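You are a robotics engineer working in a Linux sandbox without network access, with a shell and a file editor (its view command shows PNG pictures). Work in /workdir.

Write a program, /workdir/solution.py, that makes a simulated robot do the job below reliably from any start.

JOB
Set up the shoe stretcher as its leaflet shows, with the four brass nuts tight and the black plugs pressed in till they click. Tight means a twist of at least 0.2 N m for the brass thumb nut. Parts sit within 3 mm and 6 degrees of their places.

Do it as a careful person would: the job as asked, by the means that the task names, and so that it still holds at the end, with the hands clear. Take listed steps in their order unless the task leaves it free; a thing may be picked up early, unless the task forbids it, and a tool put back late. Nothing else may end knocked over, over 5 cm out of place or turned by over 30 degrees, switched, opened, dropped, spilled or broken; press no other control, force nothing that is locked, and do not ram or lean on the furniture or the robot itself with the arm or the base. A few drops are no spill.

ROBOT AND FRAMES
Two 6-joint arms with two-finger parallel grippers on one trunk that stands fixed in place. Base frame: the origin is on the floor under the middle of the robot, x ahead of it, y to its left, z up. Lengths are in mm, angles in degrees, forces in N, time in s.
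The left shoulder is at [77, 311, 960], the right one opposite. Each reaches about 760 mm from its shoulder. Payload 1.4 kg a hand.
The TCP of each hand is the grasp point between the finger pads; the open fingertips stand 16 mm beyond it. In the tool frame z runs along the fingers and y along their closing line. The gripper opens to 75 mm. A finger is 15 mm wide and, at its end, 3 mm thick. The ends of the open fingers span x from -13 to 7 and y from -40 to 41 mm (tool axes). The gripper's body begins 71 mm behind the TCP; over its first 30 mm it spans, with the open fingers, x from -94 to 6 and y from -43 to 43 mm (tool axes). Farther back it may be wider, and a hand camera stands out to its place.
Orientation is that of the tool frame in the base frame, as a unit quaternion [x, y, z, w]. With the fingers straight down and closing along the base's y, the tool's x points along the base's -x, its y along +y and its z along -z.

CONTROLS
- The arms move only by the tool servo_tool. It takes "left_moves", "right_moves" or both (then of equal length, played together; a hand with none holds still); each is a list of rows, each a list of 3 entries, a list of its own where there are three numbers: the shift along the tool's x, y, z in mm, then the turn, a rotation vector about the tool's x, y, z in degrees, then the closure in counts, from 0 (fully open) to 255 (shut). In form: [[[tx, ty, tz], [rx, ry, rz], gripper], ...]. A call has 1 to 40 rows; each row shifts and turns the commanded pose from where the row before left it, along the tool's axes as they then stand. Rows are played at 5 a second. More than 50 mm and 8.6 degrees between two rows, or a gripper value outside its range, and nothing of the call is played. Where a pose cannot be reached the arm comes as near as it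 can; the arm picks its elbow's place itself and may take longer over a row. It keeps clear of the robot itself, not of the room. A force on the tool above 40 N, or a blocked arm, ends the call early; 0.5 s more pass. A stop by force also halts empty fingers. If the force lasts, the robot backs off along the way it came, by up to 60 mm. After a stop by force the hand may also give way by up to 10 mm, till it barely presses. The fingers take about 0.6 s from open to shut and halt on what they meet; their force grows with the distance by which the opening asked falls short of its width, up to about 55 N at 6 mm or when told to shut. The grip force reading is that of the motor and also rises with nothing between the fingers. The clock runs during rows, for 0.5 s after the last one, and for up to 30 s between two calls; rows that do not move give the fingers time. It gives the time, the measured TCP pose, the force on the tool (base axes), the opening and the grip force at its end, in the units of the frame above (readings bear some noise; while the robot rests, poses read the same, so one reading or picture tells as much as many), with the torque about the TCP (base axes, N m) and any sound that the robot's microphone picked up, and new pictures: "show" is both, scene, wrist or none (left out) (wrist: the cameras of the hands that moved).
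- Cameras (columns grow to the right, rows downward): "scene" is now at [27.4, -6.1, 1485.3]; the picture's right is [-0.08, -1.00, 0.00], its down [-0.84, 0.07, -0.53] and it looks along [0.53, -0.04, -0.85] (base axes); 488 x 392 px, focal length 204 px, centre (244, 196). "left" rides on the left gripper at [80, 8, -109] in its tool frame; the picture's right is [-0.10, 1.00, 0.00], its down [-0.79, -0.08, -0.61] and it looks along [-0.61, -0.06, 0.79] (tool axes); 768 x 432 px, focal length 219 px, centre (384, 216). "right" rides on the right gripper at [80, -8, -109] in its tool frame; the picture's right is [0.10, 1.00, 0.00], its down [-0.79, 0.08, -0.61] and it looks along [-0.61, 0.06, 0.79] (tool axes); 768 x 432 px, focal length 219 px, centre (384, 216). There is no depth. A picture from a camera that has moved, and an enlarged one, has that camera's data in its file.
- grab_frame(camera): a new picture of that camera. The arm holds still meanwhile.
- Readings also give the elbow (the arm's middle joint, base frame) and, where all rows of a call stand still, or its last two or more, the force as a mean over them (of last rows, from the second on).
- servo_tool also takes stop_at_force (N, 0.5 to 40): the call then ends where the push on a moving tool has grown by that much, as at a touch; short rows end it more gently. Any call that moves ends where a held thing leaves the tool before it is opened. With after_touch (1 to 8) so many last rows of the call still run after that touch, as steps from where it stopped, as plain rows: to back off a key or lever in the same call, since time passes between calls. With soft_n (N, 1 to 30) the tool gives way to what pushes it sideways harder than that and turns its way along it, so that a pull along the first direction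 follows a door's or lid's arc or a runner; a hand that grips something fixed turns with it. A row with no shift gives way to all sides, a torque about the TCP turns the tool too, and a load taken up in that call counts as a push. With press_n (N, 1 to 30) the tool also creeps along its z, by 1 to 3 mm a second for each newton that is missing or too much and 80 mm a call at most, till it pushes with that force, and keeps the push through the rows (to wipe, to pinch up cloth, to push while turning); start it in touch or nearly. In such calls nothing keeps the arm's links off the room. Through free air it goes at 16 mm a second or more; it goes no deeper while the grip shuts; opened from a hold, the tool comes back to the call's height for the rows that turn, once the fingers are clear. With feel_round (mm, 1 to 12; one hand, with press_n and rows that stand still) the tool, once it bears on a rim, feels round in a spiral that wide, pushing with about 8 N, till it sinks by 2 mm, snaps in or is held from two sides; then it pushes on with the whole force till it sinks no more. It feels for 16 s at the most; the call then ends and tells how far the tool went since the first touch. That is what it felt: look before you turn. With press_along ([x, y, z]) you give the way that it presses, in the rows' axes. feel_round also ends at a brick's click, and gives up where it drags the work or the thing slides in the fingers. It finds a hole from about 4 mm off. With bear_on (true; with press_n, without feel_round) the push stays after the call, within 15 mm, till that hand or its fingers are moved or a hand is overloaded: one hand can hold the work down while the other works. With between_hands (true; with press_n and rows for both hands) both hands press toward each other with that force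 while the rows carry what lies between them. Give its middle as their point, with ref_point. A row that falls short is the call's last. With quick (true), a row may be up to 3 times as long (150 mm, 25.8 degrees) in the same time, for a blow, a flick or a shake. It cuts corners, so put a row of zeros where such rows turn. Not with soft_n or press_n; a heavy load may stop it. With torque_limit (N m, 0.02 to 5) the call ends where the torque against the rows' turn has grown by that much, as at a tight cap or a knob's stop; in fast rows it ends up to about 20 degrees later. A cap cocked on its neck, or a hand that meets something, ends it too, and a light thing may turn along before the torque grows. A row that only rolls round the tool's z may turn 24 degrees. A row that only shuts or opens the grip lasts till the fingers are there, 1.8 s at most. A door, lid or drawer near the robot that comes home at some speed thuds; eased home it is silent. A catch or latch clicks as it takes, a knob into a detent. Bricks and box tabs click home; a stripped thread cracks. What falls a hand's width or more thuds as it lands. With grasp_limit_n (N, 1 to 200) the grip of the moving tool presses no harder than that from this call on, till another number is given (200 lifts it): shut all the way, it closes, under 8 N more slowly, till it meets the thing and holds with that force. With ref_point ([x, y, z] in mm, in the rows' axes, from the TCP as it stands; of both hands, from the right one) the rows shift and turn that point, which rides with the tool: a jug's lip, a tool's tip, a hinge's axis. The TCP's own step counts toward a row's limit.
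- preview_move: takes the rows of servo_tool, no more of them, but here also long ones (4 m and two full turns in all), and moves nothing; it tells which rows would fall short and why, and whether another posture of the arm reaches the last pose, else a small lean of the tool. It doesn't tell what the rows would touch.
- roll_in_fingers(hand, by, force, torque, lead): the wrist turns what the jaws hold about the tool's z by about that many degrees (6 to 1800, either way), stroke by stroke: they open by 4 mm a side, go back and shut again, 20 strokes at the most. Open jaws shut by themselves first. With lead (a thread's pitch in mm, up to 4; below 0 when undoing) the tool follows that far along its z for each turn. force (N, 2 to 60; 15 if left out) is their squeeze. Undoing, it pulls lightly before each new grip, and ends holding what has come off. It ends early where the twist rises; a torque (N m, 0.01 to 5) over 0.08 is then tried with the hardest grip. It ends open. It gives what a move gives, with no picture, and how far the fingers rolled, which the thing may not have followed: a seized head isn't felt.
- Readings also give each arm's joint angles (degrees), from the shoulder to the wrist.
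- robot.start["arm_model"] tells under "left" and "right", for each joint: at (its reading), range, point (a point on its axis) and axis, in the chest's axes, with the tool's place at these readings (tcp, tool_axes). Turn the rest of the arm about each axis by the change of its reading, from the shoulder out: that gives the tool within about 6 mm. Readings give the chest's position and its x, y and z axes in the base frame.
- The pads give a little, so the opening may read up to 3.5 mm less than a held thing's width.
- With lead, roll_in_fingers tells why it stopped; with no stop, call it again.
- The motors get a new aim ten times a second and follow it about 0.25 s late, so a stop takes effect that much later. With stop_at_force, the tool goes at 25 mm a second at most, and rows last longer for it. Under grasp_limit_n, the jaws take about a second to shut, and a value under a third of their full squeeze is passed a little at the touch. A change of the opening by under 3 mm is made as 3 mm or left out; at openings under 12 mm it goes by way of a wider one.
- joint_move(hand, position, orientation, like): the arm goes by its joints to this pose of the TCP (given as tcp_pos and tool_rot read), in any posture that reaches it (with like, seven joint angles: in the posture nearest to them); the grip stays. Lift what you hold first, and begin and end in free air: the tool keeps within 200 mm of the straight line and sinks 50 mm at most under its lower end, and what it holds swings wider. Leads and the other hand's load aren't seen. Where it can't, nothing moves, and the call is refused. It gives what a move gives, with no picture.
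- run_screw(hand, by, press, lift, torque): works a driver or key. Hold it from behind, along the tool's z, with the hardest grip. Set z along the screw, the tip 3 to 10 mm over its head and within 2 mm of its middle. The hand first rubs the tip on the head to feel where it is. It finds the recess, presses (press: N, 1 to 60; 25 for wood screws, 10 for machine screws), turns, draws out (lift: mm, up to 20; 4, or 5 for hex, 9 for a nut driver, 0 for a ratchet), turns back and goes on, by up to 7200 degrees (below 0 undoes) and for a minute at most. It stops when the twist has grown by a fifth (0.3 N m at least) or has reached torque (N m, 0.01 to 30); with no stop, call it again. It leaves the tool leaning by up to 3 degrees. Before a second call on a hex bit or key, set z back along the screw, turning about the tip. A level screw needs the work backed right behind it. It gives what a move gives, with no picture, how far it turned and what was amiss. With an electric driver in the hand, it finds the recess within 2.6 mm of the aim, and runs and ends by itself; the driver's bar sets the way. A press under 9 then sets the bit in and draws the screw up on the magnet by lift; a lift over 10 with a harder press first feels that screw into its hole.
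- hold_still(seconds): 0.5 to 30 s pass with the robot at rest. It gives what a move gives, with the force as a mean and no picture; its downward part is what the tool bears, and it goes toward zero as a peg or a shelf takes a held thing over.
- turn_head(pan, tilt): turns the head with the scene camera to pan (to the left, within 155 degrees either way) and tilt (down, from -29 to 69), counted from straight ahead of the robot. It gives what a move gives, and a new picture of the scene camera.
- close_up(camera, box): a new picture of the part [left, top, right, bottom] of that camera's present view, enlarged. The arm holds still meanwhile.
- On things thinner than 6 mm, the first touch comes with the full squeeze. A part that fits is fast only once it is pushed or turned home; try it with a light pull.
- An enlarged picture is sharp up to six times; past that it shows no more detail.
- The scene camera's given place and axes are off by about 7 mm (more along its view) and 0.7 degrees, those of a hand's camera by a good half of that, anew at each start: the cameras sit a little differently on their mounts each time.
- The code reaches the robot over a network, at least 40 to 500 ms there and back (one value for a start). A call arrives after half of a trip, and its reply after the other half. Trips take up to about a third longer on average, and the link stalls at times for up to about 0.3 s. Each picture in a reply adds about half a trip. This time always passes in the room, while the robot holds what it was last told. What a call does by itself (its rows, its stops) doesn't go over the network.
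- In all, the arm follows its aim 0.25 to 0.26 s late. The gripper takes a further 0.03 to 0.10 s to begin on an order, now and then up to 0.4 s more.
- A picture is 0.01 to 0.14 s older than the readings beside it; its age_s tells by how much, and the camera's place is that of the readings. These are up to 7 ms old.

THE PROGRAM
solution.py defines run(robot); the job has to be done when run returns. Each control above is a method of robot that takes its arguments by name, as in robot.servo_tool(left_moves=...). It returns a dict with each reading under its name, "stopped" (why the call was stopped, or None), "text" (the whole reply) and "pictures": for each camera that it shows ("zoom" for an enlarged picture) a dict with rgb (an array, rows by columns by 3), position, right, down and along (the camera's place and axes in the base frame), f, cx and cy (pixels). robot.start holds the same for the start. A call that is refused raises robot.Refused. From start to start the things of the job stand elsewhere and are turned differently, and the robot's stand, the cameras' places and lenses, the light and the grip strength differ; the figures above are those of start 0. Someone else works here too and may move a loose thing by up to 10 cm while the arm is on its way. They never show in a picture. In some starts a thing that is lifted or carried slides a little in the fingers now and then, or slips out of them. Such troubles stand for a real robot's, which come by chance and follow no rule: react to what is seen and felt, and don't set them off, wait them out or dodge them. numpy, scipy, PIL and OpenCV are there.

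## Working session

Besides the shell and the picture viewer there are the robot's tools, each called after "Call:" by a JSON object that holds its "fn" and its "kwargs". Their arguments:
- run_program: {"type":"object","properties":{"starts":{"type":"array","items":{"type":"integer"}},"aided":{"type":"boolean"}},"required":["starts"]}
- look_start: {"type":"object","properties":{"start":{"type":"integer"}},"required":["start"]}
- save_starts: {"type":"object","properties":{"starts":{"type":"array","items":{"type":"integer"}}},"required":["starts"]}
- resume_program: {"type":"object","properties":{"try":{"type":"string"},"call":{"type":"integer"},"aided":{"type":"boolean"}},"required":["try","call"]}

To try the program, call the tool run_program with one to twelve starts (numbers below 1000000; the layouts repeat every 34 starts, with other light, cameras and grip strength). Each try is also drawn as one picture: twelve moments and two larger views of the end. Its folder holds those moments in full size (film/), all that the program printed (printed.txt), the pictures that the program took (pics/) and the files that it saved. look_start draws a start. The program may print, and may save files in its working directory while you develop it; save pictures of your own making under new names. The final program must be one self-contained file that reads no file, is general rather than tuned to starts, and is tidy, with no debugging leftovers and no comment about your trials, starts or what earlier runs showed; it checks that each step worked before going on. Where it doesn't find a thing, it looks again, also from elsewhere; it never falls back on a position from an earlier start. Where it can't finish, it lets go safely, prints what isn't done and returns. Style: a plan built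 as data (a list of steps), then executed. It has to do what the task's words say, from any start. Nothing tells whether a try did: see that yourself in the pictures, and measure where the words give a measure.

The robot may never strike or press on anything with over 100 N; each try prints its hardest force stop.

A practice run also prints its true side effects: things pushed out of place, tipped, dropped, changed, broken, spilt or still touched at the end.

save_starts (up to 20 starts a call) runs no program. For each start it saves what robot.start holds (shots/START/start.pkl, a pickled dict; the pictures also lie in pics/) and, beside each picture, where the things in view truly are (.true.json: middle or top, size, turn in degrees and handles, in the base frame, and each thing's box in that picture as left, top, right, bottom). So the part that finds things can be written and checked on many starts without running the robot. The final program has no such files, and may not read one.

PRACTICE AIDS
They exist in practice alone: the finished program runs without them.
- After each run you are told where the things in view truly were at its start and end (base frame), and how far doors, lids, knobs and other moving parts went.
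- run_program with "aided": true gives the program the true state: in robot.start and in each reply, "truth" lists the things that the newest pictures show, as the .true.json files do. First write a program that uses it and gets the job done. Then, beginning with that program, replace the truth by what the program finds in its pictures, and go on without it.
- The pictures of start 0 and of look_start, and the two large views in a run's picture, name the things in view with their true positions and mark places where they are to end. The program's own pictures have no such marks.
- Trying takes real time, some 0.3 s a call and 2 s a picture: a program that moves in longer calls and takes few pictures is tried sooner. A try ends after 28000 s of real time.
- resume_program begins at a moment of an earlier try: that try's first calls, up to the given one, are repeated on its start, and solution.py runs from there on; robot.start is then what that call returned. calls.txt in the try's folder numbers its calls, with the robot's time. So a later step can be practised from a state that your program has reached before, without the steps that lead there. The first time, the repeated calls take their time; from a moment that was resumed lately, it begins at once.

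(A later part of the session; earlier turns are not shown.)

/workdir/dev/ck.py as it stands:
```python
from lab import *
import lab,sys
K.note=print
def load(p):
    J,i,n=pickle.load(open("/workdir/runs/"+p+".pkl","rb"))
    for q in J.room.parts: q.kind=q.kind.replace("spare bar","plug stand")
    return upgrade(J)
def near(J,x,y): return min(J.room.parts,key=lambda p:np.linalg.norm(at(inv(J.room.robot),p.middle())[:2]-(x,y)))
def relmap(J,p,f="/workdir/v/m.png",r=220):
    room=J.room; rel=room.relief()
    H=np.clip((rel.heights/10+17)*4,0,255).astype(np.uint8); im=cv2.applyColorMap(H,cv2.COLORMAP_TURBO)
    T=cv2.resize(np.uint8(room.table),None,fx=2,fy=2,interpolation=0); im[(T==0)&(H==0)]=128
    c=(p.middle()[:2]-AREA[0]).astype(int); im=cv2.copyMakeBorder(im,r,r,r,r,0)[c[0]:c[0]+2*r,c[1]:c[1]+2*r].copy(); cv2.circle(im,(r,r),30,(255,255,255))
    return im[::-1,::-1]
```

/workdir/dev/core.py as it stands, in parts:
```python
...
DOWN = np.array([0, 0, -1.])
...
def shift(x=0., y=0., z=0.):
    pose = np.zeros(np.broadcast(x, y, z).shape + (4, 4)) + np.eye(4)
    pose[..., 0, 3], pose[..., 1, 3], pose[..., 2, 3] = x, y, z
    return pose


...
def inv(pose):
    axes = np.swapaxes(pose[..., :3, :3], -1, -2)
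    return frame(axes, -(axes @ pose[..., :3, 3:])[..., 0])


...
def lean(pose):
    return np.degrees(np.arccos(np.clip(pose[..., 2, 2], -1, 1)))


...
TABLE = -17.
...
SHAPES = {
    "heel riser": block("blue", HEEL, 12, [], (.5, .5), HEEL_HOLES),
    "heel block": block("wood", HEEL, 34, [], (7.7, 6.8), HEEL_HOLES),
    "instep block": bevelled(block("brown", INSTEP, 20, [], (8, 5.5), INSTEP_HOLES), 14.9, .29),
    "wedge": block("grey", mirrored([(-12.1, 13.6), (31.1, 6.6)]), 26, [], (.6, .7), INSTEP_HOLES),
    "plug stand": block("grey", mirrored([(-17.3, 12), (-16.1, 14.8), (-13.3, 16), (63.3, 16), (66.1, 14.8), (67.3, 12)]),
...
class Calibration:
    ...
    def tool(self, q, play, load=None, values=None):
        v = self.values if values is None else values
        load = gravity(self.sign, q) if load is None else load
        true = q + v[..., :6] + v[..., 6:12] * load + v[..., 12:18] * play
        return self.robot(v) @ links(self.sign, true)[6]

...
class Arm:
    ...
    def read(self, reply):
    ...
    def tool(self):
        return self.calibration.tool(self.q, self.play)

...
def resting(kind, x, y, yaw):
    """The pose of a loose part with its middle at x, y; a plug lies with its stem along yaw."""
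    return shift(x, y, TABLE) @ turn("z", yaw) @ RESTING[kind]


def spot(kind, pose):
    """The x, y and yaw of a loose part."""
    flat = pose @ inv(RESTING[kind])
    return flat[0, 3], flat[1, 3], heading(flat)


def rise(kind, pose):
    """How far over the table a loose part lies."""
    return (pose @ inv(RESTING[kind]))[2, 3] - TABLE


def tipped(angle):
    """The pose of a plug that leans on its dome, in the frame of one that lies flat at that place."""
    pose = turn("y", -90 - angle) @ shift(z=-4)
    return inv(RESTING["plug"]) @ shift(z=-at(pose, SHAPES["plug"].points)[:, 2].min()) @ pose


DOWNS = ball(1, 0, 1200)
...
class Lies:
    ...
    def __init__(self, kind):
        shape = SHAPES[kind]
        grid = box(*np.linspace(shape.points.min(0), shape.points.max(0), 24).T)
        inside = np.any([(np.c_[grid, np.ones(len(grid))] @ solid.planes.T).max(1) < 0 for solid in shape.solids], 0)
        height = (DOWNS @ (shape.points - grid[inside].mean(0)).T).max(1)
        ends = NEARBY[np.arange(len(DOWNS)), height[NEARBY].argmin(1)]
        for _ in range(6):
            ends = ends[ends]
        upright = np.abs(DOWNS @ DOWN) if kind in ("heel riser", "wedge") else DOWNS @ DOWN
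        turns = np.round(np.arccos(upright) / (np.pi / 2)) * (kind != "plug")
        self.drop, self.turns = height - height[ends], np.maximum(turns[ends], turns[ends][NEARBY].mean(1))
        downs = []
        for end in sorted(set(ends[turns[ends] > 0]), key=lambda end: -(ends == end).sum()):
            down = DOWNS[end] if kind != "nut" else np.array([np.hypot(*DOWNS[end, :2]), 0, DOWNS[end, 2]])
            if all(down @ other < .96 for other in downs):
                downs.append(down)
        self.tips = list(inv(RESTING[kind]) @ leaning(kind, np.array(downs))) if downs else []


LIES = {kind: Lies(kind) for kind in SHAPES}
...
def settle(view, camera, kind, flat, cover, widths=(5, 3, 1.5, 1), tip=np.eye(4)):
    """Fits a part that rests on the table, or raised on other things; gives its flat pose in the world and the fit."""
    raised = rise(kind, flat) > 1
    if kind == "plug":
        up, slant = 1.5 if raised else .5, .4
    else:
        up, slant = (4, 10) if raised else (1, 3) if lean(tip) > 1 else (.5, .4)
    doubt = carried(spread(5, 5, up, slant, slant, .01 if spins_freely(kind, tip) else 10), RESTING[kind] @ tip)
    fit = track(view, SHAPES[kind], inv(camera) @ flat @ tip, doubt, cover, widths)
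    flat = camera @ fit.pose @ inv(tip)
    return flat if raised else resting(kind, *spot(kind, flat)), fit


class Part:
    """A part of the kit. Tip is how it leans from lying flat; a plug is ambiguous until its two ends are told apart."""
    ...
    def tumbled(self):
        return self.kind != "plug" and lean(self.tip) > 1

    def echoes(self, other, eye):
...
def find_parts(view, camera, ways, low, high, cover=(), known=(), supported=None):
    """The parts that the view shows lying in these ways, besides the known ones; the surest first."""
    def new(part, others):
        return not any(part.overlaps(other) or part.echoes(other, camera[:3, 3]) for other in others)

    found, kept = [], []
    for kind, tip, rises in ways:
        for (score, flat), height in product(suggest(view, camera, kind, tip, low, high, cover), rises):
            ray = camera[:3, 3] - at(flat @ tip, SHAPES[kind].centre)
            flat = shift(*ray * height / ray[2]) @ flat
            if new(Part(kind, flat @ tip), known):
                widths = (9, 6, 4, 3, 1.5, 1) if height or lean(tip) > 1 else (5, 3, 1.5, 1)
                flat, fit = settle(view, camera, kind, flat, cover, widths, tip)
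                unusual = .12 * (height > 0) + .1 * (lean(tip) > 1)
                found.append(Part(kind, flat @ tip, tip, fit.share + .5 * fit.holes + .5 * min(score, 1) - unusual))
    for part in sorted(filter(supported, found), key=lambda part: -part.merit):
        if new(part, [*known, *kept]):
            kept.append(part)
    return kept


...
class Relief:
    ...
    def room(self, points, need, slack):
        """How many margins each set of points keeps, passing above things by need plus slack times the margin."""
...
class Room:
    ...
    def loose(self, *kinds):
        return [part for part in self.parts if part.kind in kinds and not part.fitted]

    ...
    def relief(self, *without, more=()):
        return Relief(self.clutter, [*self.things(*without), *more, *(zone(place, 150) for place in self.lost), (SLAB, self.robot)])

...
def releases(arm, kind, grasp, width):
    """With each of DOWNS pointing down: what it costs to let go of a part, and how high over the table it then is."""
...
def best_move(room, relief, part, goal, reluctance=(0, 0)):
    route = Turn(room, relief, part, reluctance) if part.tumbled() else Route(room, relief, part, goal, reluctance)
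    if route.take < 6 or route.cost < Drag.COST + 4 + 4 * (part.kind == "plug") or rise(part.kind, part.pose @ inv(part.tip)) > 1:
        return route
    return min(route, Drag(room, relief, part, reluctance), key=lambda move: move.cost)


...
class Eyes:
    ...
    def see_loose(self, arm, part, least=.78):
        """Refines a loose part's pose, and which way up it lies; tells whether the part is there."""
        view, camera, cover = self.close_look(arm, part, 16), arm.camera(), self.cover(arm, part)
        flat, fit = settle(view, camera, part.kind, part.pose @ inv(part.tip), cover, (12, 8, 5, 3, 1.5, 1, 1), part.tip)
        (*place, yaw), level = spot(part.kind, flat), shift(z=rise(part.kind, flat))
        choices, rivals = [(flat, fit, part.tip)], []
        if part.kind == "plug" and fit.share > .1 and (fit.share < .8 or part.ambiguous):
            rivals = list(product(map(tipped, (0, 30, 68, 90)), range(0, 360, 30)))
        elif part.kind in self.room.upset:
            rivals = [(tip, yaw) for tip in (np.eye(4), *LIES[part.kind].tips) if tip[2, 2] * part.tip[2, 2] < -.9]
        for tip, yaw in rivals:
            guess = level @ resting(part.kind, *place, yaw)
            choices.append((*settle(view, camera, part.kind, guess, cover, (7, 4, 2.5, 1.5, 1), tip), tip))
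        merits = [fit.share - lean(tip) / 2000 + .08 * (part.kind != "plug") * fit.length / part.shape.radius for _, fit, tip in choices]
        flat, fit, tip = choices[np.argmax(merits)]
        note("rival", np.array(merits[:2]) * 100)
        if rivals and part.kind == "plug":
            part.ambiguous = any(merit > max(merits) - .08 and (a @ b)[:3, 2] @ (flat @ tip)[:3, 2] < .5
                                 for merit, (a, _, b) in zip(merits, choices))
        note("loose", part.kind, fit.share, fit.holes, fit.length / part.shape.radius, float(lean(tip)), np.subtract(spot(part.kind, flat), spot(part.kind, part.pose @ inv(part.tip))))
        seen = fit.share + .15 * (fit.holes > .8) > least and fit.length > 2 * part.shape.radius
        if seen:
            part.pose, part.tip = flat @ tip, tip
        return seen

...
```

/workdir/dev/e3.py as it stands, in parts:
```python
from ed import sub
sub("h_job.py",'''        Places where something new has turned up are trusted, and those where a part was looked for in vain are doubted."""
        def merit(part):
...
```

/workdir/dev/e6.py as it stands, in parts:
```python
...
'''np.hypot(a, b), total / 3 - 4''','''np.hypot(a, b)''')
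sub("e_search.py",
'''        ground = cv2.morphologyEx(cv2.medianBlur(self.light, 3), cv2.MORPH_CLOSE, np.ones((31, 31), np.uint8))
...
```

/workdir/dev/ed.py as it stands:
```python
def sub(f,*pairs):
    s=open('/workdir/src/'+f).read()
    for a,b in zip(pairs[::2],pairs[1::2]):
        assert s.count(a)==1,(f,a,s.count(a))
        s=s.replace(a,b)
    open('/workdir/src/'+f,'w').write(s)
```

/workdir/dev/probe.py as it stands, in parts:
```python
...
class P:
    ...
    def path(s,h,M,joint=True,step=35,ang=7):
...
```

```bash
cd /workdir && timeout 550 python3 dev/grips.py 2>&1 | cut -c1-200 | head -70; cat dev/ed.py; cat release.py build.py dev/stub.py
```

```text
heel block 184 missed 5 slip 2
      ('053_start7', 702, 0.0, 62.19, 29) out False
      ('054_start10', 168, 0.0, 58.69, 12) in True
      ('054_start4', 185, 0.0, 58.69, 40) in True
      ('054_start9', 218, 0.0, 58.69, 10) in True
      ('055_start17', 698, 0.0, 62.19, 30) in False
heel riser 327 missed 0 slip 2
instep block 227 missed 3 slip 1
      ('063_start35', 76, 0.0, 68.34, 46) out False
      ('063_start35', 110, 0.0, 64.4, 49) out False
      ('064_start35', 85, 0.0, 68.34, 45) out False
left inner toe 116 missed 0 slip 1
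left outer toe 101 missed 1 slip 1
      ('062_start42', 240, 0.0, 42.52, 30) out True
nut 346 missed 1 slip 3
      ('055_start7', 625, 0.0, 27.0, 12) in True
plug 586 missed 2 slip 0
      ('053_start7', 427, 0.0, 19.54, 39) out False
      ('072_start21', 693, 0.0, 20.79, 39) out False
right inner toe 104 missed 1 slip 1
      ('050_start13', 229, 0.0, 41.39, 32) out True
right outer toe 111 missed 1 slip 2
      ('065_start35', 226, 0.0, 39.96, 51) out True
wedge 278 missed 11 slip 4
      ('056_start25', 426, 0.0, 46.3, 33) in True
      ('056_start25', 439, 0.0, 46.3, 24) in True
      ('056_start25', 453, 0.0, 46.3, 29) out True
      ('056_start25', 484, 0.0, 26.97, 2) out True
      ('056_start25', 495, 0.0, 46.5, 33) in True
      ('065_start35', 169, 0.0, 27.2, 51) out True
      ('065_start35', 912, 0.0, 27.64, 10) out True
      ('065_start35', 925, 0.0, 27.64, 10) out True
      ('065_start35', 938, 0.0, 27.64, 10) out True
      ('065_start35', 1035, 0.0, 46.5, 10) out True
      ('065_start35', 1046, 0.0, 46.5, 10) out True
wedge side holds: gap,tilt
[(-23, 21.1), (-19, 22.6), (-19, 22.6), (-19, 22.6), (-19, 23.0), (-19, 23.5), (-14, 22.2), (-9, 22.2), (-9, 22.6), (-9, 22.6), (-9, 22.6), (-9, 22.6), (-2, 25.6), (-2, 25.7), (-2, 25.7), (2, 0.0), (2
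def sub(f,*pairs):
    s=open('/workdir/src/'+f).read()
    for a,b in zip(pairs[::2],pairs[1::2]):
        assert s.count(a)==1,(f,a,s.count(a))
        s=s.replace(a,b)
    open('/workdir/src/'+f,'w').write(s)
"""dev only: writes the self-contained solution.py from src/, without the note() statements"""
import ast,glob,re,sys,subprocess
src="".join(open(f).read() for f in sorted(glob.glob("/workdir/src/[a-z]_*.py")))
lines=src.split("\n"); drop=set()
for n in ast.walk(ast.parse(src)):
    if isinstance(n,ast.Expr) and isinstance(n.value,ast.Call) and getattr(n.value.func,"id","")=="note": drop|=set(range(n.lineno-1,n.end_lineno))
    if isinstance(n,ast.FunctionDef) and n.name=="note": drop|=set(range(n.lineno-1,n.end_lineno+2))
out="\n".join(l for i,l in enumerate(lines) if i not in drop)
ast.parse(out); assert not re.search(r"\bnote\(",out)
open(sys.argv[1] if len(sys.argv)>1 else "/workdir/solution.py","w").write(out); print(len(out.split("\n")),"lines")
import glob,sys
src="".join(open(f).read() for f in sorted(glob.glob("/workdir/src/[a-z]_*.py")))
open(sys.argv[1] if len(sys.argv)>1 else "/workdir/dev/core.py","w").write(src)
import sys; sys.path.insert(0,"/workdir/dev")
from lab import *
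def run(robot):
    go(robot)
```

```bash
cd /workdir && cat > /tmp/e1.py <<'E'
import sys; sys.path.insert(0,"/workdir/dev")
from ed import sub
sub("e_search.py",
'''        upright = np.abs(DOWNS @ DOWN) if kind in ("heel riser", "wedge") else DOWNS @ DOWN
        turns = np.round(np.arccos(upright) / (np.pi / 2)) * (kind != "plug")
''','''        upright = np.abs(DOWNS @ DOWN) if kind in ("heel riser", "wedge") else DOWNS @ DOWN
        turns = 1. * (upright < -.8) if kind == "plug" else np.round(np.arccos(upright) / (np.pi / 2))
''',
'''if downs else []
''','''if kind != "plug" else []
''',
'''    """Fits a part that rests on the table, or raised on other things; gives its flat pose in the world and the fit."""
''','''    """Fits a part that rests on the table, or raised on other things; gives its flat pose in the world, its tip and the fit."""
''',
'''    flat = camera @ fit.pose @ inv(tip)
    return flat if raised else resting(kind, *spot(kind, flat)), fit
''','''    if raised and kind != "plug":
        tip = min([np.eye(4), *LIES[kind].tips], key=lambda tip: lean(camera @ fit.pose @ inv(tip)))
    flat = camera @ fit.pose @ inv(tip)
    return flat if raised else resting(kind, *spot(kind, flat)), tip, fit
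''',
'''        return self.kind != "plug" and lean(self.tip) > 1
''','''        return lean(self.tip) > (60 if self.kind == "plug" else 1)
''',
'''                flat, fit = settle(view, camera, kind, flat, cover, widths, tip)
                unusual = .12 * (height > 0) + .1 * (lean(tip) > 1)
                found.append(Part(kind, flat @ tip, tip, fit.share + .5 * fit.holes + .5 * min(score, 1) - unusual))
''','''                flat, found_tip, fit = settle(view, camera, kind, flat, cover, widths, tip)
                unusual = .12 * (height > 0) + .1 * (lean(tip) > 1)
                found.append(Part(kind, flat @ found_tip, found_tip, fit.share + .5 * fit.holes + .5 * min(score, 1) - unusual))
''')
sub("h_job.py",
'''        flat, fit = settle(view, camera, part.kind, part.pose @ inv(part.tip), cover, (12, 8, 5, 3, 1.5, 1, 1), part.tip)
        (*place, yaw), level = spot(part.kind, flat), shift(z=rise(part.kind, flat))
        choices, rivals = [(flat, fit, part.tip)], []
''','''        flat, tip, fit = settle(view, camera, part.kind, part.pose @ inv(part.tip), cover, (12, 8, 5, 3, 1.5, 1, 1), part.tip)
        (*place, yaw), level = spot(part.kind, flat), shift(z=rise(part.kind, flat))
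        choices, rivals = [(flat, tip, fit)], []
''',
'''            rivals = [(tip, yaw) for tip in (np.eye(4), *LIES[part.kind].tips) if tip[2, 2] * part.tip[2, 2] < -.9]
''','''            rivals = [(other, yaw) for other in (np.eye(4), *LIES[part.kind].tips) if other[2, 2] * tip[2, 2] < -.9]
''',
'''            choices.append((*settle(view, camera, part.kind, guess, cover, (7, 4, 2.5, 1.5, 1), tip), tip))
''','''            choices.append(settle(view, camera, part.kind, guess, cover, (7, 4, 2.5, 1.5, 1), tip))
''',
'''for _, fit, tip in choices]
        flat, fit, tip = choices[np.argmax(merits)]
''','''for _, tip, fit in choices]
        flat, tip, fit = choices[np.argmax(merits)]
''',
'''for merit, (a, _, b) in zip(merits, choices))''','''for merit, (a, b, _) in zip(merits, choices))''')
E
python3 /tmp/e1.py && python3 build.py && grep -n "settle(" src/*.py dev/*.py | grep -v core.py | cut -c1-120; cd dev && cat > t72.py <<'E'
from ck import *
print(LIES["plug"].turns.mean(), [len(LIES[k].tips) for k in SHAPES])
J=load("072_start26/ck/s17")
p=J.room.loose("plug")[0]
for ang in (68,90):
  for yaw in (0,77,200):
    p.tip=tipped(ang); p.pose=resting("plug",100,-300,yaw)@p.tip
    rel=J.room.relief(p); t=time.time()
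    m=best_move(J.room,rel,p,shift(56.3,-95,26))
    c,h=releases(m.arm,"plug",m.grasp,m.width); k=c.argmin()
    print(ang,yaw,type(m).__name__,m.cost,180-lean(m.tool),m.width,(m.tool@shift(z=16))[2,3]-TABLE,DOWNS[k],h[k],c[k],DOWNS[k]@m.grasp[:3,:3],time.time()-t)
E
python3 t72.py
```

```text
src/e_search.py:169:def settle(view, camera, kind, flat, cover, widths=(5, 3, 1.5, 1), tip=np.eye(4)):
src/e_search.py:229:                flat, found_tip, fit = settle(view, camera, kind, flat, cover, widths, tip)
src/h_job.py:135:        flat, tip, fit = settle(view, camera, part.kind, part.pose @ inv(part.tip), cover, (12, 8, 5, 3
src/h_job.py:144:            choices.append(settle(view, camera, part.kind, guess, cover, (7, 4, 2.5, 1.5, 1), tip))
dev/e6.py:62:            pose, fit = settle(view, camera, kind, pose, cover)
dev/e6.py:72:            pose, fit = settle(view, camera, kind, shift(*ray * height / ray[2]) @ flat, cover,
dev/e6.py:310:                flat, fit = settle(view, camera, "plug", resting("plug", x, y, yaw), cover, (7, 4, 2.5, 1.
dev/e6.py:316:                flat, fit = settle(view, camera, "plug", level @ resting("plug", *place, yaw), cover, (7, 
0.20586805555555554 [4, 5, 4, 4, 5, 3, 3, 3, 3, 0, 2]
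68 0 Turn -6.996113885820429 25.0 19.63635922344887 5.247018701314548 [-0.5 -0.8  0.3] 3.0 0.5974138139512934 [-0.6  0.   0.8] 0.2608065605163574
68 77 Turn -6.885269635780978 10.000000000000028 18.16 7.257903710259109 [-0.9 -0.1  0.4] 3.0 0.631686297708259 [-0.6 -0.1  0.8] 0.19228243827819824
68 200 Turn -6.810260619539252 25.0 19.636359223448864 8.87620925673861 [-0.5  0.8  0.3] 3.0 0.6831661450942431 [-0.6 -0.1  0.8] 0.26615405082702637
90 0 Turn -6.703069360240606 40.0 18.0908957173461 6.678119462962506 [-0.4 -0.9  0.3] 3.0 0.5682118717630827 [-0.6 -0.   0.8] 0.7810778617858887
90 77 Turn -6.727645688021328 40.0 18.0908957173461 6.678119462962506 [ 0.7 -0.6  0.4] 3.0 0.5436519684751514 [-0.5 -0.   0.9] 0.7478272914886475
90 200 Turn -6.693473424626109 40.0 18.0908957173461 6.678119462962506 [0.2 1.  0.2] 3.0 0.5778492921145372 [-0.6  0.   0.8] 0.7467246055603027
```

```bash
cd /workdir && cat > dev/lint.py <<'E'
import ast,re,sys,collections
src=open(sys.argv[1]).read(); T=ast.parse(src)
words=collections.Counter(re.findall(r"[A-Za-z_]\w*",src))
for n in ast.walk(T):
    if isinstance(n,(ast.FunctionDef,ast.ClassDef)) and words[n.name]<2: print("unused def",n.name)
    if isinstance(n,ast.FunctionDef):
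        st={x.id for x in ast.walk(n) if isinstance(x,ast.Name) and isinstance(x.ctx,ast.Store)}|{a.arg for a in n.args.args}
        ld={x.id for x in ast.walk(n) if isinstance(x,ast.Name) and isinstance(x.ctx,ast.Load)}
        u=st-ld-{"_","self"}
        if u: print("unused local",n.name,u)
loads={x.id for x in ast.walk(T) if isinstance(x,ast.Name) and isinstance(x.ctx,ast.Load)}|{x.attr for x in ast.walk(T) if isinstance(x,ast.Attribute) and isinstance(x.ctx,ast.Load)}
for n in ast.walk(T):
    if isinstance(n,ast.Attribute) and isinstance(n.ctx,ast.Store) and n.attr not in loads: print("unused attr",n.attr)
    if isinstance(n,ast.FunctionDef) and n.name not in loads and '"%s"'%n.name not in src: print("uncalled",n.name)
for n in T.body:
    if isinstance(n,ast.Assign):
        for x in ast.walk(n):
            if isinstance(x,ast.Name) and isinstance(x.ctx,ast.Store) and x.id not in loads: print("unused global",x.id)
L=[len(l) for l in src.split("\n")]; print("lines",len(L),"longest",max(L),">130:",sum(l>130 for l in L),">120:",sum(l>120 for l in L))
E
python3 release.py /tmp/rel.py && python3 dev/lint.py /tmp/rel.py; grep -n "torque=\|\.top\b\|\.misses\|^def \|^class " /tmp/rel.py | wc -l
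```

```text
2521 lines
unused local drag {'stopped'}
unused local rake {'stopped'}
unused local tip_off {'gap'}
uncalled __init__
uncalled __init__
uncalled __init__
uncalled __init__
uncalled __init__
uncalled __init__
uncalled __init__
uncalled __init__
uncalled __init__
uncalled __init__
uncalled __init__
uncalled __init__
uncalled __init__
uncalled __init__
uncalled __init__
uncalled __init__
uncalled __init__
uncalled __init__
uncalled __init__
uncalled __init__
unused global _
lines 2521 longest 148 >130: 18 >120: 73
113
```

```bash
cd /workdir && awk '$1>=862 && $1<=1010' runs/072_start5/notes.txt | cut -c1-150 | grep -v "held\|plate\|sink" | head -90
```

```text
862 DROP heel block [ 379.9 -100.6  870. ]
862 TROUBLE fit the heel block (right stretcher) dropped on purpose
872 newcomers [ 366.1 -132.1] [-54.5 591.9] [281.6 615. ] lost [-89.8 -89.1]
872 route heel block right 3.90 None True
875 rival [72.9 69.7]
875 loose heel block 0.49 1.00 3.01 0.00 [ 0.9  1.4 -0.1]
878 rival [79.7 66.8]
878 loose heel block 0.53 1.00 3.28 0.00 [ 0.1 -1.7 -0.2]
879 round [(1.9, 180, array([-3. ,  0.8,  0. ]))]
880 rival [140.  147.1]
880 loose heel block 0.99 1.00 6.05 0.00 [-0.   0.6  0.1]
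880 route heel block right 0.40 None True
884 gripped 57.40 58.00
886 fit cost 0.24
891 peck [-4.4 -1.5  1.5] [0. 0.] [0. 0. 0.] [-0.2  0.3  0.1] [-1.1 -0.1  4.9]
893 peck [-2.5 -0.5  1.3] [0. 0.] [-2.2 -0.9  0. ] [-0.3  0.5  0.1] [-1.7  0.1  6. ]
895 peck [-0.6  0.2  1. ] [0. 0.] [-3.1 -1.   0. ] [-0.3  0.3  0.1] [1.  1.5 6.5]
897 peck [0.4 1.1 1. ] [0.5 0. ] [-3.3 -1.   0. ] [ 0.1  0.5 -0.1] [1.6 1.8 6.2]
899 peck [ 0.5 -1.1  0.9] [ 0.5 -0.5] [-3.2 -0.6  0. ] [-0.4  0.4  0.1] [3.9 1.4 7.7]
904 peck [-0.3 -1.7  1.2] [ 0.  -0.5] [-3. -1.  0.] [-0.6  0.6  0. ] [3.6 1.3 8.2]
906 peck [ 0.7 -0.4  0.8] [0. 0.] [-3.1 -1.5  0. ] [-0.5  0.3  0.2] [ 2.3 -0.1  7. ]
908 peck [ 1.2  0.4 -5.6] [-0.5  1. ] [-2.9 -1.6  0. ] [-0.1 -0.1 -0.2] [0.5 0.  1.3]
909 down 0 34.00 [ 1.2  1.  34.1  0.  -0.3 -0.1] [-0.5 -0.1  6. ]
910 down 1 34.00 [-0.3  0.  29.9 -0.5 -0.2 -0.3] [-6.7 -3.7  1. ]
911 down 0 26.60 [ 1.7 -0.3 28.8 -0.4 -0.4  0.2] [-7.2 -3.6  3.7]
912 down 1 26.60 [ 0.7 -0.3 28.4 -0.5 -0.2 -0. ] [-7.1 -4.2  4.1]
913 down 2 26.60 [-0.   0.  24.9 -0.6 -0.2 -0.2] [-7.5 -4.3  3.9]
914 down 0 26.60 [ 0.9  0.4 24.5 -0.5 -0.2 -0.2] [-8.7 -4.1  2.3]
915 down 1 26.60 [-0.7  0.4 22.3 -0.5 -0.1 -0.2] [-7.7 -2.9  1.4]
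916 down 0 3 [ 1.2  0.5 18.5 -0.2 -0.6  0.1] [-1.5 -0.1 11. ]
917 down 1 3 [-0.8  0.7 11.7 -0.5 -0.1 -0.1] [-7.6 -4.3  1.1]
918 down 0 3 [ 1.1  0.7 10.3 -0.4 -0.4 -0. ] [-7.9 -3.3  6.7]
919 down 1 3 [-0.8 -0.   5.2 -0.7 -0.  -0.1] [-6.4 -3.3  2.7]
920 down 0 3 [ 0.9  0.3  4.2 -0.4 -0.2 -0. ] [-9.  -4.   4.4]
921 down 1 3 [-0.4  0.1  3.8 -0.3 -0.3 -0.1] [-3.7 -1.6  4.9]
922 down 2 3 [-0.5 -0.1  3.3 -0.3 -0.4 -0.1] [-7.2 -3.1  5.6]
923 down 3 3 [ 0.1  0.3  3.3 -0.3 -0.4 -0.2] [-6.6 -4.4  7.1]
924    + {'right hand out of reach, approached as far as the arm can': "row 1 (row 1: the arm can't take that pose from this posture; short by 0.0 mm 
928 fitted heel block 0.86 0.40 246.52 [-0.4 -1.1  7.4  0.3 -3.8 -0. ]
937 peck [2.7 1.4 2.7] [0. 0.] [-2.4 -1.2  0.3] [-0.1 -0.1 -0. ] [1.9 0.3 7.5]
939 peck [2.7 1.8 2.5] [0. 0.] [-1.6 -0.8  0.3] [-0.1  0.   0. ] [6.1 1.9 9.2]
941 peck [ 0.4 -0.1 -7.2] [0. 0.] [-0.8 -0.3  0.3] [-0.2  0.2 -0.1] [-0.3 -0.2  1.6]
942 down 0 34.00 [ 0.2 -0.2 32.3 -0.2  0.3 -0.1] [0.3 0.  3.3]
943 down 1 34.00 [-1.1 -1.8 28.3 -0.4  0.1 -0.1] [-7.1 -3.5  1.9]
944 down 0 26.60 [ 0.1 -0.8 27.5 -0.2 -0.1 -0.1] [-1.8 -0.6  4.5]
945 down 1 26.60 [-1.2 -1.3 23.  -0.3  0.2 -0.1] [-7.2 -3.6  1.9]
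946 down 0 3 [-0.3 -0.4  6.  -0.2  0.1 -0.1] [ 0.2 -0.3  7.3]
947 down 1 3 [-1.6 -1.1  5.6 -0.2  0.2 -0.1] [-7.6 -3.7  5.8]
948 down 2 3 [-1.7 -0.8  5.3 -0.1  0.1 -0.2] [-5.8 -2.2  6.1]
949 down 3 3 [-1.  -1.   5.  -0.2 -0.1 -0.2] [-6.8 -3.1  7.2]
955 peck [-0.2 -0.9 -8.7] [0. 0.] [-0.8 -0.3  0.3] [-0.4  0.2  0.1] [-0.2  0.3  1.6]
956 down 0 34.00 [-0.3 -1.  32.1 -0.5  0.4  0.1] [-1.7 -0.6  3.8]
957 down 1 34.00 [-1.3 -1.1 28.3 -0.4  0.3  0. ] [-8.7 -3.5  1.7]
958 down 0 26.60 [-0.5 -0.7 27.8 -0.2  0.2 -0.1] [-3.4 -1.4  5.1]
959 down 1 26.60 [-1.4 -1.2 21.3 -0.4  0.3 -0.2] [-8.8 -3.4  1.3]
960 down 0 3 [-0.7 -0.6  6.5 -0.4  0.5 -0.1] [-0.3 -0.9  7.3]
961 down 1 3 [-1.8 -0.9  6.2 -0.3  0.4 -0.1] [-4.6 -2.5  5.1]
962 down 2 3 [-1.6 -0.8  5.7 -0.3  0.3 -0.2] [-5.5 -2.5  5.7]
963 down 3 3 [-1.3 -0.3  5.6 -0.1 -0.1 -0.2] [-6.3 -2.9  6.8]
969 peck [ 0.  -0.2 -5.9] [0. 0.] [-0.8 -0.3  0.3] [-0.4  0.2  0.1] [-0.5  0.1  1.6]
970 down 0 34.00 [-0.2 -0.3 31.5 -0.1  0.5 -0.2] [3.7 2.1 5.9]
971 down 0 26.60 [-0.4  0.7 30.1 -0.1  0.5 -0.1] [4.5 2.1 8.5]
972 down 1 26.60 [-1.2 -0.9 25.1 -0.9  0.3 -0.1] [-6.9 -2.4  2.8]
973 down 0 26.60 [-0.8 -0.7 24.7 -0.7  0.3 -0.1] [-0.9  0.3  4.1]
974 down 1 26.60 [-1.8 -0.9 17.4 -0.6  0.2 -0.1] [-7.3 -2.4  2.4]
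975 down 0 3 [-0.7 -0.  10.  -0.1  0.3  0.2] [-2.2 -0.5  7.7]
976 down 1 3 [-1.5 -0.1  7.3 -0.4  0.7  0. ] [-6.5 -2.5  5.3]
977 down 0 3 [-0.7 -0.7  7.  -0.4  0.6 -0.1] [-1.4 -0.2  6.8]
978 down 1 3 [-2.  -1.1  6.6 -0.3  0.4 -0.1] [-7.9 -3.   4.8]
979 down 2 3 [-1.9 -1.1  6.2 -0.2  0.1 -0.1] [-7.6 -3.   6.1]
980 down 3 3 [-0.6 -0.2  6.1 -0.1 -0.  -0.1] [-5.1 -1.9  7.2]
981 TROUBLE fit the heel block (right stretcher) the heel block sticks on its pins
981 set down 0.24 0.24 [ -74. -206.  100.]
983 laid [-0.   3.8 -0.4 -0.9  0.3  0.5] [-0.6  1.   6.5]
986 route heel block right 0.47 None True
989 rival [ 67.1 138.2]
989 loose heel block 0.99 1.00 5.99 180.00 [ 0.2 -0.5  0. ]
989 route heel block right 1.26 None False
993 gripped 57.00 58.00
995 fit cost inf
995 set down inf inf [ 46. 250.   0.]
995 tip off 10.80 [1. 0. 0.] 3.00 1.00 [-0.8 -0.   0.7]
1002 round [(1.85, 91, array([-0.5, -3.6, -0.3]))]
1003 rival [124.1]
1003 loose heel block 1.00 1.00 3.58 91.00 [-0.4  0.3  0. ]
1003 route heel block right -3.64 None False
1007 rival [125.2]
1007 loose heel block 1.00 1.00 3.72 91.00 [ 1.  -0.5 -0.1]
1007 route heel block right -3.52 None False
```

```bash
cd /workdir && awk '$1>=1198 && $1<=1330' runs/072_start5/notes.txt | cut -c1-150 | grep -v "plate\|sink" | head -50; echo;  awk '$1>=915 && $1<=1032' runs/072_start30/notes.txt | cut -c1-150 | grep -v "sink" | head -80
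```

```text
1198 DROP nut [355.5 287.2 793.7]
1198 TROUBLE slip a nut over the heel post (left stretcher) dropped on purpose
1208 newcomers [ 389.5 -137.7] [ 281.3 -130.5] [281.6 615.1] lost [-109.5  298.9]
1238 route nut left 0.52 None True
1242 rival [111.   64.1]
1242 loose nut 0.72 0.74 4.88 0.00 [ 2.7  1.6 -0. ]
1244 rival [121.8  97.7]
1244 loose nut 0.79 0.19 5.38 0.00 [ 1.2  1.5 -0. ]
1244 route nut left 0.57 None True
1248 touched 27.20
1249 gripped 26.40 27.00
1251 held nut 0.38 0.57 [ 0.3  0.9  1.  -0.1 -0.2 -0.4]
1251 held nut 0.53 0.80 [ 2.3  1.3  1.2 -0.7  2.7 -0.7]
1251 held nut 1.00 1.00 [-3.5  1.1 -3.8 -1.8 40.3 -4.1]
1251 fit cost 0.66
1254 held nut 1.00 1.00 [-0.5  0.   0.2 -0.4  0.7  0.6]
1254 held nut 1.00 1.00 [-0.5  0.   0.2 -0.3  0.6  0.6]
1254 held nut 1.00 1.00 [-0.7 -0.   1.5 -1.7 -3.   2.7]
1256 peck [ 0.2 -0.7 -4.9] [0. 0.] [0. 0. 0.] [ 0.4 -0.1 -0.4] [ 0.3 -0.3  2.6]
1257 down 0 3 [-1.4 -2.   2.6 -0.2  0.3 -0.3] [0.3 0.3 5.2]
1260 fitted nut 0.21 0.88 23.35 [-0.7 -0.5 -1.8  0.5 -0.6  0. ]
1260 fitted nut 0.16 0.69 18.35 [-0.8 -0.4  5.7  0.4 -0.8  0. ]
1260 fitted nut 0.09 0.38 10.00 [ 0.4 -0.3 17.2  0.3  0.5  0. ]
1260 fitted nut 0.17 0.56 18.51 [-0.  -0.6 27.1  0.6 -0.   0. ]
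1260 fitted nut 0.16 0.50 18.02 [-0.2 -0.4 35.5  0.4 -0.2 -0. ]
1260 fitted nut 0.30 0.12 33.80 [ 0.4  0.3 50.2 -0.2  0.3 -0. ]
1263 fitted nut 0.21 0.88 23.36 [-0.8  0.  -1.  -0.  -0.7 -0. ]
1263 fitted nut 0.21 0.87 23.36 [-0.7 -0.   6.2 -0.  -0.7 -0. ]
1263 fitted nut 0.19 0.81 21.69 [-0.7 -0.1 14.5  0.1 -0.7  0. ]
1263 fitted nut 0.18 0.75 20.03 [-0.6 -0.3 24.7  0.3 -0.5  0. ]
1263 fitted nut 0.15 0.63 16.69 [-0.5 -0.4 33.8  0.4 -0.5  0. ]
1263 fitted nut 0.15 0.62 16.69 [-0.4 -0.3 46.3  0.3 -0.4  0. ]
1263 TROUBLE slip a nut over the heel post (left stretcher) the nut is not on its seat
1272 newcomers [ 360.4 -134.2] [281.6 615.1] lost [-108.   66.]
1300 route nut right 0.40 None True
1304 rival [143.2 155.7]
1304 loose nut 0.93 0.87 8.91 180.00 [1.9 1.7 0. ]
1304 route nut right 2.10 None False
1310 touched 25.80
1311 gripped 25.20 26.90
1313 held nut 0.69 0.56 [ 0.5 -0.1  0.   0.5  1.9 -0.2]
1313 held nut 0.71 0.75 [ 0.7  0.1 -0.4  0.6  2.1 -0. ]
1313 held nut 0.85 0.69 [ 1.8  0.4 -4.7  1.8  9.7  3.8]
1313 fit cost inf
1313 set down inf inf [ 46. 250.   0.]
1313 tip off 10.30 [-0.1 -1.   0. ] 3.54 1.00 [ 0.8 -0.   0.6]
1320 round []
1320 TROUBLE slip a nut over the heel post (left stretcher) the nut is not seen where it was
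1329 newcomers [ 362.5 -132.4] [  99.5 -277.4] [283.  305.2] lost [  93.2 -276. ]

919 touched 26.10
920 gripped 25.40 27.00
922 held nut 0.97 1.00 [ 0.7 -0.2 -0.2  0.3 -0.1  0.1]
922 held nut 0.97 1.00 [ 0.7 -0.2 -0.2  0.3 -0.1  0.1]
922 held nut 0.99 1.00 [ 1.6  0.1 -1.6  0.2  0.6  5.2]
922 fit cost 0.20
925 plate 0.78 0.04 225.53 [ 0.6 -0.2  0.3 -0.   0.   0.1]
926 held nut 0.42 0.14 [ 1.1 -0.1  2.2  0.2  0.4 -0.1]
926 held nut 0.43 0.20 [ 1.1  0.1  2.2 -0.1  0.5  0. ]
926 held nut 0.72 0.14 [  6.6  -0.3  -0.1   1.  -26.3   1.4]
928 peck [ 0.4 -0.2  8.2] [0. 0.] [0. 0. 0.] [-0.1  0.6  0.3] [ 2.3  3.1 13. ]
930 peck [-3.3 -3.1  8.4] [-0.5  0. ] [ 0.2 -0.1  0. ] [ 0.2  0.1 -0.1] [-1.8 -0.4 10.4]
932 peck [-0.2  0.5  1.4] [-0.5  0. ] [-1.  -1.2  0. ] [ 0.1  0.1 -0.1] [-0.3  1.9  8.5]
934 peck [-1.4  1.2  1.2] [ 0.  -0.5] [-1.  -1.1  0. ] [-0.1 -0.2  0.1] [-1.2  1.1  7.2]
936 peck [-0.8  0.5  1.5] [ 0.5 -0.5] [-1.5 -0.7  0. ] [-0.2 -0.   0.2] [-0.6  1.3  7.4]
938 plate 0.91 0.20 223.74 [-0.8 -0.1  0.3 -0.1 -0.1  0. ]
939 held nut 0.54 0.53 [-0.3  0.1  1.3 -0.3 -0.3 -0.2]
939 held nut 0.54 0.53 [-0.3  0.   1.2 -0.3 -0.1 -0.2]
939 held nut 0.76 0.14 [  9.3  -0.   -4.    1.1 -27.2   1.2]
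941 peck [-3.7 -1.4  9.6] [ 1.  -0.5] [-1.7 -0.5  0. ] [0.5 0.1 0.2] [-3.5 -2.6 10.2]
943 peck [-1.6  1.   2.3] [ 1.  -0.5] [-2.8 -0.9  0. ] [0.2 0.1 0.3] [-1.9  0.8  8.3]
945 peck [-1.3  1.1  2.5] [ 1. -1.] [-3.3 -0.6  0. ] [0.1 0.  0.4] [-2.   1.2  7.7]
947 peck [-1.2  1.1  2.5] [ 1. -1.] [-3.7 -0.3  0. ] [0.1 0.  0.5] [-1.7  0.4  8.5]
949 peck [-1.4  0.6  2.5] [ 1.5 -0.5] [-4.  0.  0.] [ 0.3 -0.   0.6] [-0.8  3.3 10.2]
951 plate 0.88 0.00 220.13 [ 0.1 -0.1  0.3 -0.   0.  -0. ]
952 held nut 0.55 0.53 [-0.3  0.1  0.6 -0.1 -0.3 -0.4]
952 held nut 0.55 0.53 [-0.3  0.1  0.5 -0.1 -0.3 -0.4]
952 held nut 0.76 0.14 [ 11.   -0.2  -6.1   1.8 -26.3   2. ]
954 peck [1.1 1.8 9.9] [ 1.  -1.5] [-4.5  0.2  0. ] [-0.3  0.2  0.7] [ 0.8  3.8 13.5]
956 peck [ 1.1 -0.3 10.2] [ 0.5 -2. ] [-4.1  0.8  0. ] [-0.1 -0.   0.4] [-0.4  3.  12.4]
958 peck [ 1.7 -1.  10. ] [-0.5 -2. ] [-3.8  0.7  0. ] [0.2 0.  0.2] [-0.4  1.1 11.8]
960 peck [ 0.4 -3.7 10. ] [-0.5 -1.5] [-3.3  0.4  0. ] [0.2 0.1 0.2] [-0.7  0.7 11.8]
962 peck [ 2.5  1.1 10. ] [-0.5 -1.5] [-3.2 -0.8  0. ] [0.  0.1 0.1] [ 1.7  3.1 14.2]
964 plate 0.90 0.00 216.62 [-0.1  0.3  0.1 -0.1 -0.   0. ]
965 held nut 0.54 0.53 [-0.3 -0.   0.5 -0.  -0.3 -0.3]
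965 held nut 0.55 0.53 [-0.3 -0.1  0.5  0.  -0.2 -0.3]
965 held nut 0.73 0.08 [  9.3  -0.4  -5.3  -0.8 -26.9  -0.9]
967 peck [ 3.1  1.  10.6] [-0.5 -1.5] [-2.5 -0.4  0. ] [-0.4 -0.  -0.1] [ 0.9  3.3 13.4]
969 peck [0.  1.7 3.3] [-0.5 -1.5] [-1.5 -0.1  0. ] [-0.3 -0.1  0.3] [0.  2.3 8.9]
971 peck [-2.5 -2.2 10.3] [-0.5 -2. ] [-1.5  0.4  0. ] [ 0.2 -0.   0.2] [-0.9  2.5 14. ]
973 peck [-0.7 -2.   3.2] [0.5 2. ] [-2.3 -0.3  0. ] [ 0.2 -0.1  0.1] [-0.1  0.8  9.2]
975 peck [-0.2 -2.3  3.3] [0.5 2. ] [-2.5 -0.8  0. ] [0.3 0.1 0.2] [-1.2 -0.6  8.5]
977 plate 0.90 0.16 210.07 [-0.  -0.2  0.3 -0.   0.  -0. ]
978 held nut 0.56 0.53 [-0.   0.1  0.2  0.  -0.3 -0.4]
978 held nut 0.56 0.53 [-0.1  0.2  0.3 -0.  -0.3 -0.4]
978 held nut 0.79 0.16 [  9.6  -0.5  -5.6   0.  -27.1   0.2]
980 peck [-0.7 -1.6  3.3] [0.5 2. ] [-2.5 -1.6  0. ] [ 0.6  0.2 -0.1] [-0.8  0.6  9.9]
982 peck [ 1.   1.6 10.6] [0.5 2. ] [-2.8 -2.   0. ] [0.1 0.1 0.2] [-0.3  1.9 12.8]
984 peck [-0.7 -0.3 10.3] [-1. -2.] [-2.4 -1.5  0. ] [0.6 0.2 0.1] [-1.9 -0.3 11.4]
986 peck [ 0.8  0.3 10.8] [0.5 2. ] [-2.7 -1.6  0. ] [-0.1  0.1  0.1] [ 0.9  3.7 13.9]
988 peck [-0.4 -1.6  3.3] [-0.5  2.5] [-2.4 -1.5  0. ] [0.5 0.1 0.1] [-2.1 -3.7  7.5]
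990 plate 0.90 0.20 214.58 [ 0.1 -0.   0.3 -0.1  0.  -0. ]
991 held nut 0.56 0.53 [-0.1  0.1  0.2  0.1 -0.3 -0.3]
991 held nut 0.57 0.53 [-0.1  0.1  0.2  0.  -0.3 -0.3]
991 held nut 0.80 0.16 [ 10.2  -0.7  -6.2  -0.3 -26.8  -0.5]
993 peck [-0.1  2.5  3.4] [-0.5 -2. ] [-2.6 -2.   0. ] [0.2 0.1 0.2] [1.4 2.6 9.6]
995 peck [0.1 2.1 3.3] [-0.5 -2. ] [-2.6 -1.2  0. ] [0.3 0.2 0.2] [ 0.8  2.3 10.1]
997 peck [0.4 2.1 3.4] [-0.5 -2. ] [-2.6 -0.6  0. ] [-0.4 -0.   0.3] [0.2 2.  9. ]
999 peck [0.4 1.9 3.4] [-0.5 -2. ] [-2.4  0.   0. ] [-0.4 -0.   0.4] [-0.5  0.6  9.1]
1001 peck [0.5 1.9 3.5] [-0.5 -2. ] [-2.3  0.6  0. ] [-0.3  0.   0.4] [-0.6  0.1  8.5]
1002 TROUBLE slip a nut over the heel post (right stretcher) the nut did not catch
1002 set down 0.20 0.20 [  56. -254.    0.]
1005 laid [ 3.4 -2.6 -3.9 -0.1  0.  -0.5] [-1.5 -0.2  7. ]
1008 route nut right 0.40 None True
1011 rival [160.8 121.2]
1011 loose nut 1.00 1.00 7.60 0.00 [ 0.3 -0.3  0. ]
1011 route nut right 0.40 None True
1015 touched 26.00
1016 gripped 25.20 27.00
1018 held nut 0.96 1.00 [ 0.5 -0.2  0.8  0.4  0.4 -0.8]
1018 held nut 0.96 1.00 [ 0.5 -0.2  0.8  0.3  0.4 -0.7]
1018 held nut 0.99 1.00 [ 0.6 -0.4  0.6  0.2  0.5 -3.2]
1018 fit cost 0.20
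1020 plate 0.86 0.37 456.39 [ 0.1  0.2 -0.8 -0.   0.  -0.1]
1021 held nut 1.00 1.00 [ 0.2 -0.1 -0.2  0.3 -0.1 -0.7]
1021 held nut 0.99 1.00 [ 0.1 -0.  -0.1  0.3 -0.1 -0.8]
1021 held nut 0.99 1.00 [-0.1 -0.1  0.3 -0.1 -0.4 -3.1]
1023 peck [-0.1  0.5 -2.4] [0. 0.] [0. 0. 0.] [0.4 0.  0. ] [ 0.4 -0.3  4.8]
1025 peck [ 0.3  0.6 -2.6] [ 0.  -0.5] [-0.1  0.3  0. ] [ 0.3  0.1 -0.1] [ 0.8 -1.1  4.5]
1027 peck [ 0.9  1.2 -2.8] [-0.5 -1. ] [0.1 0.5 0. ] [ 0.4  0.1 -0.1] [ 0.5 -0.4  4.1]
```

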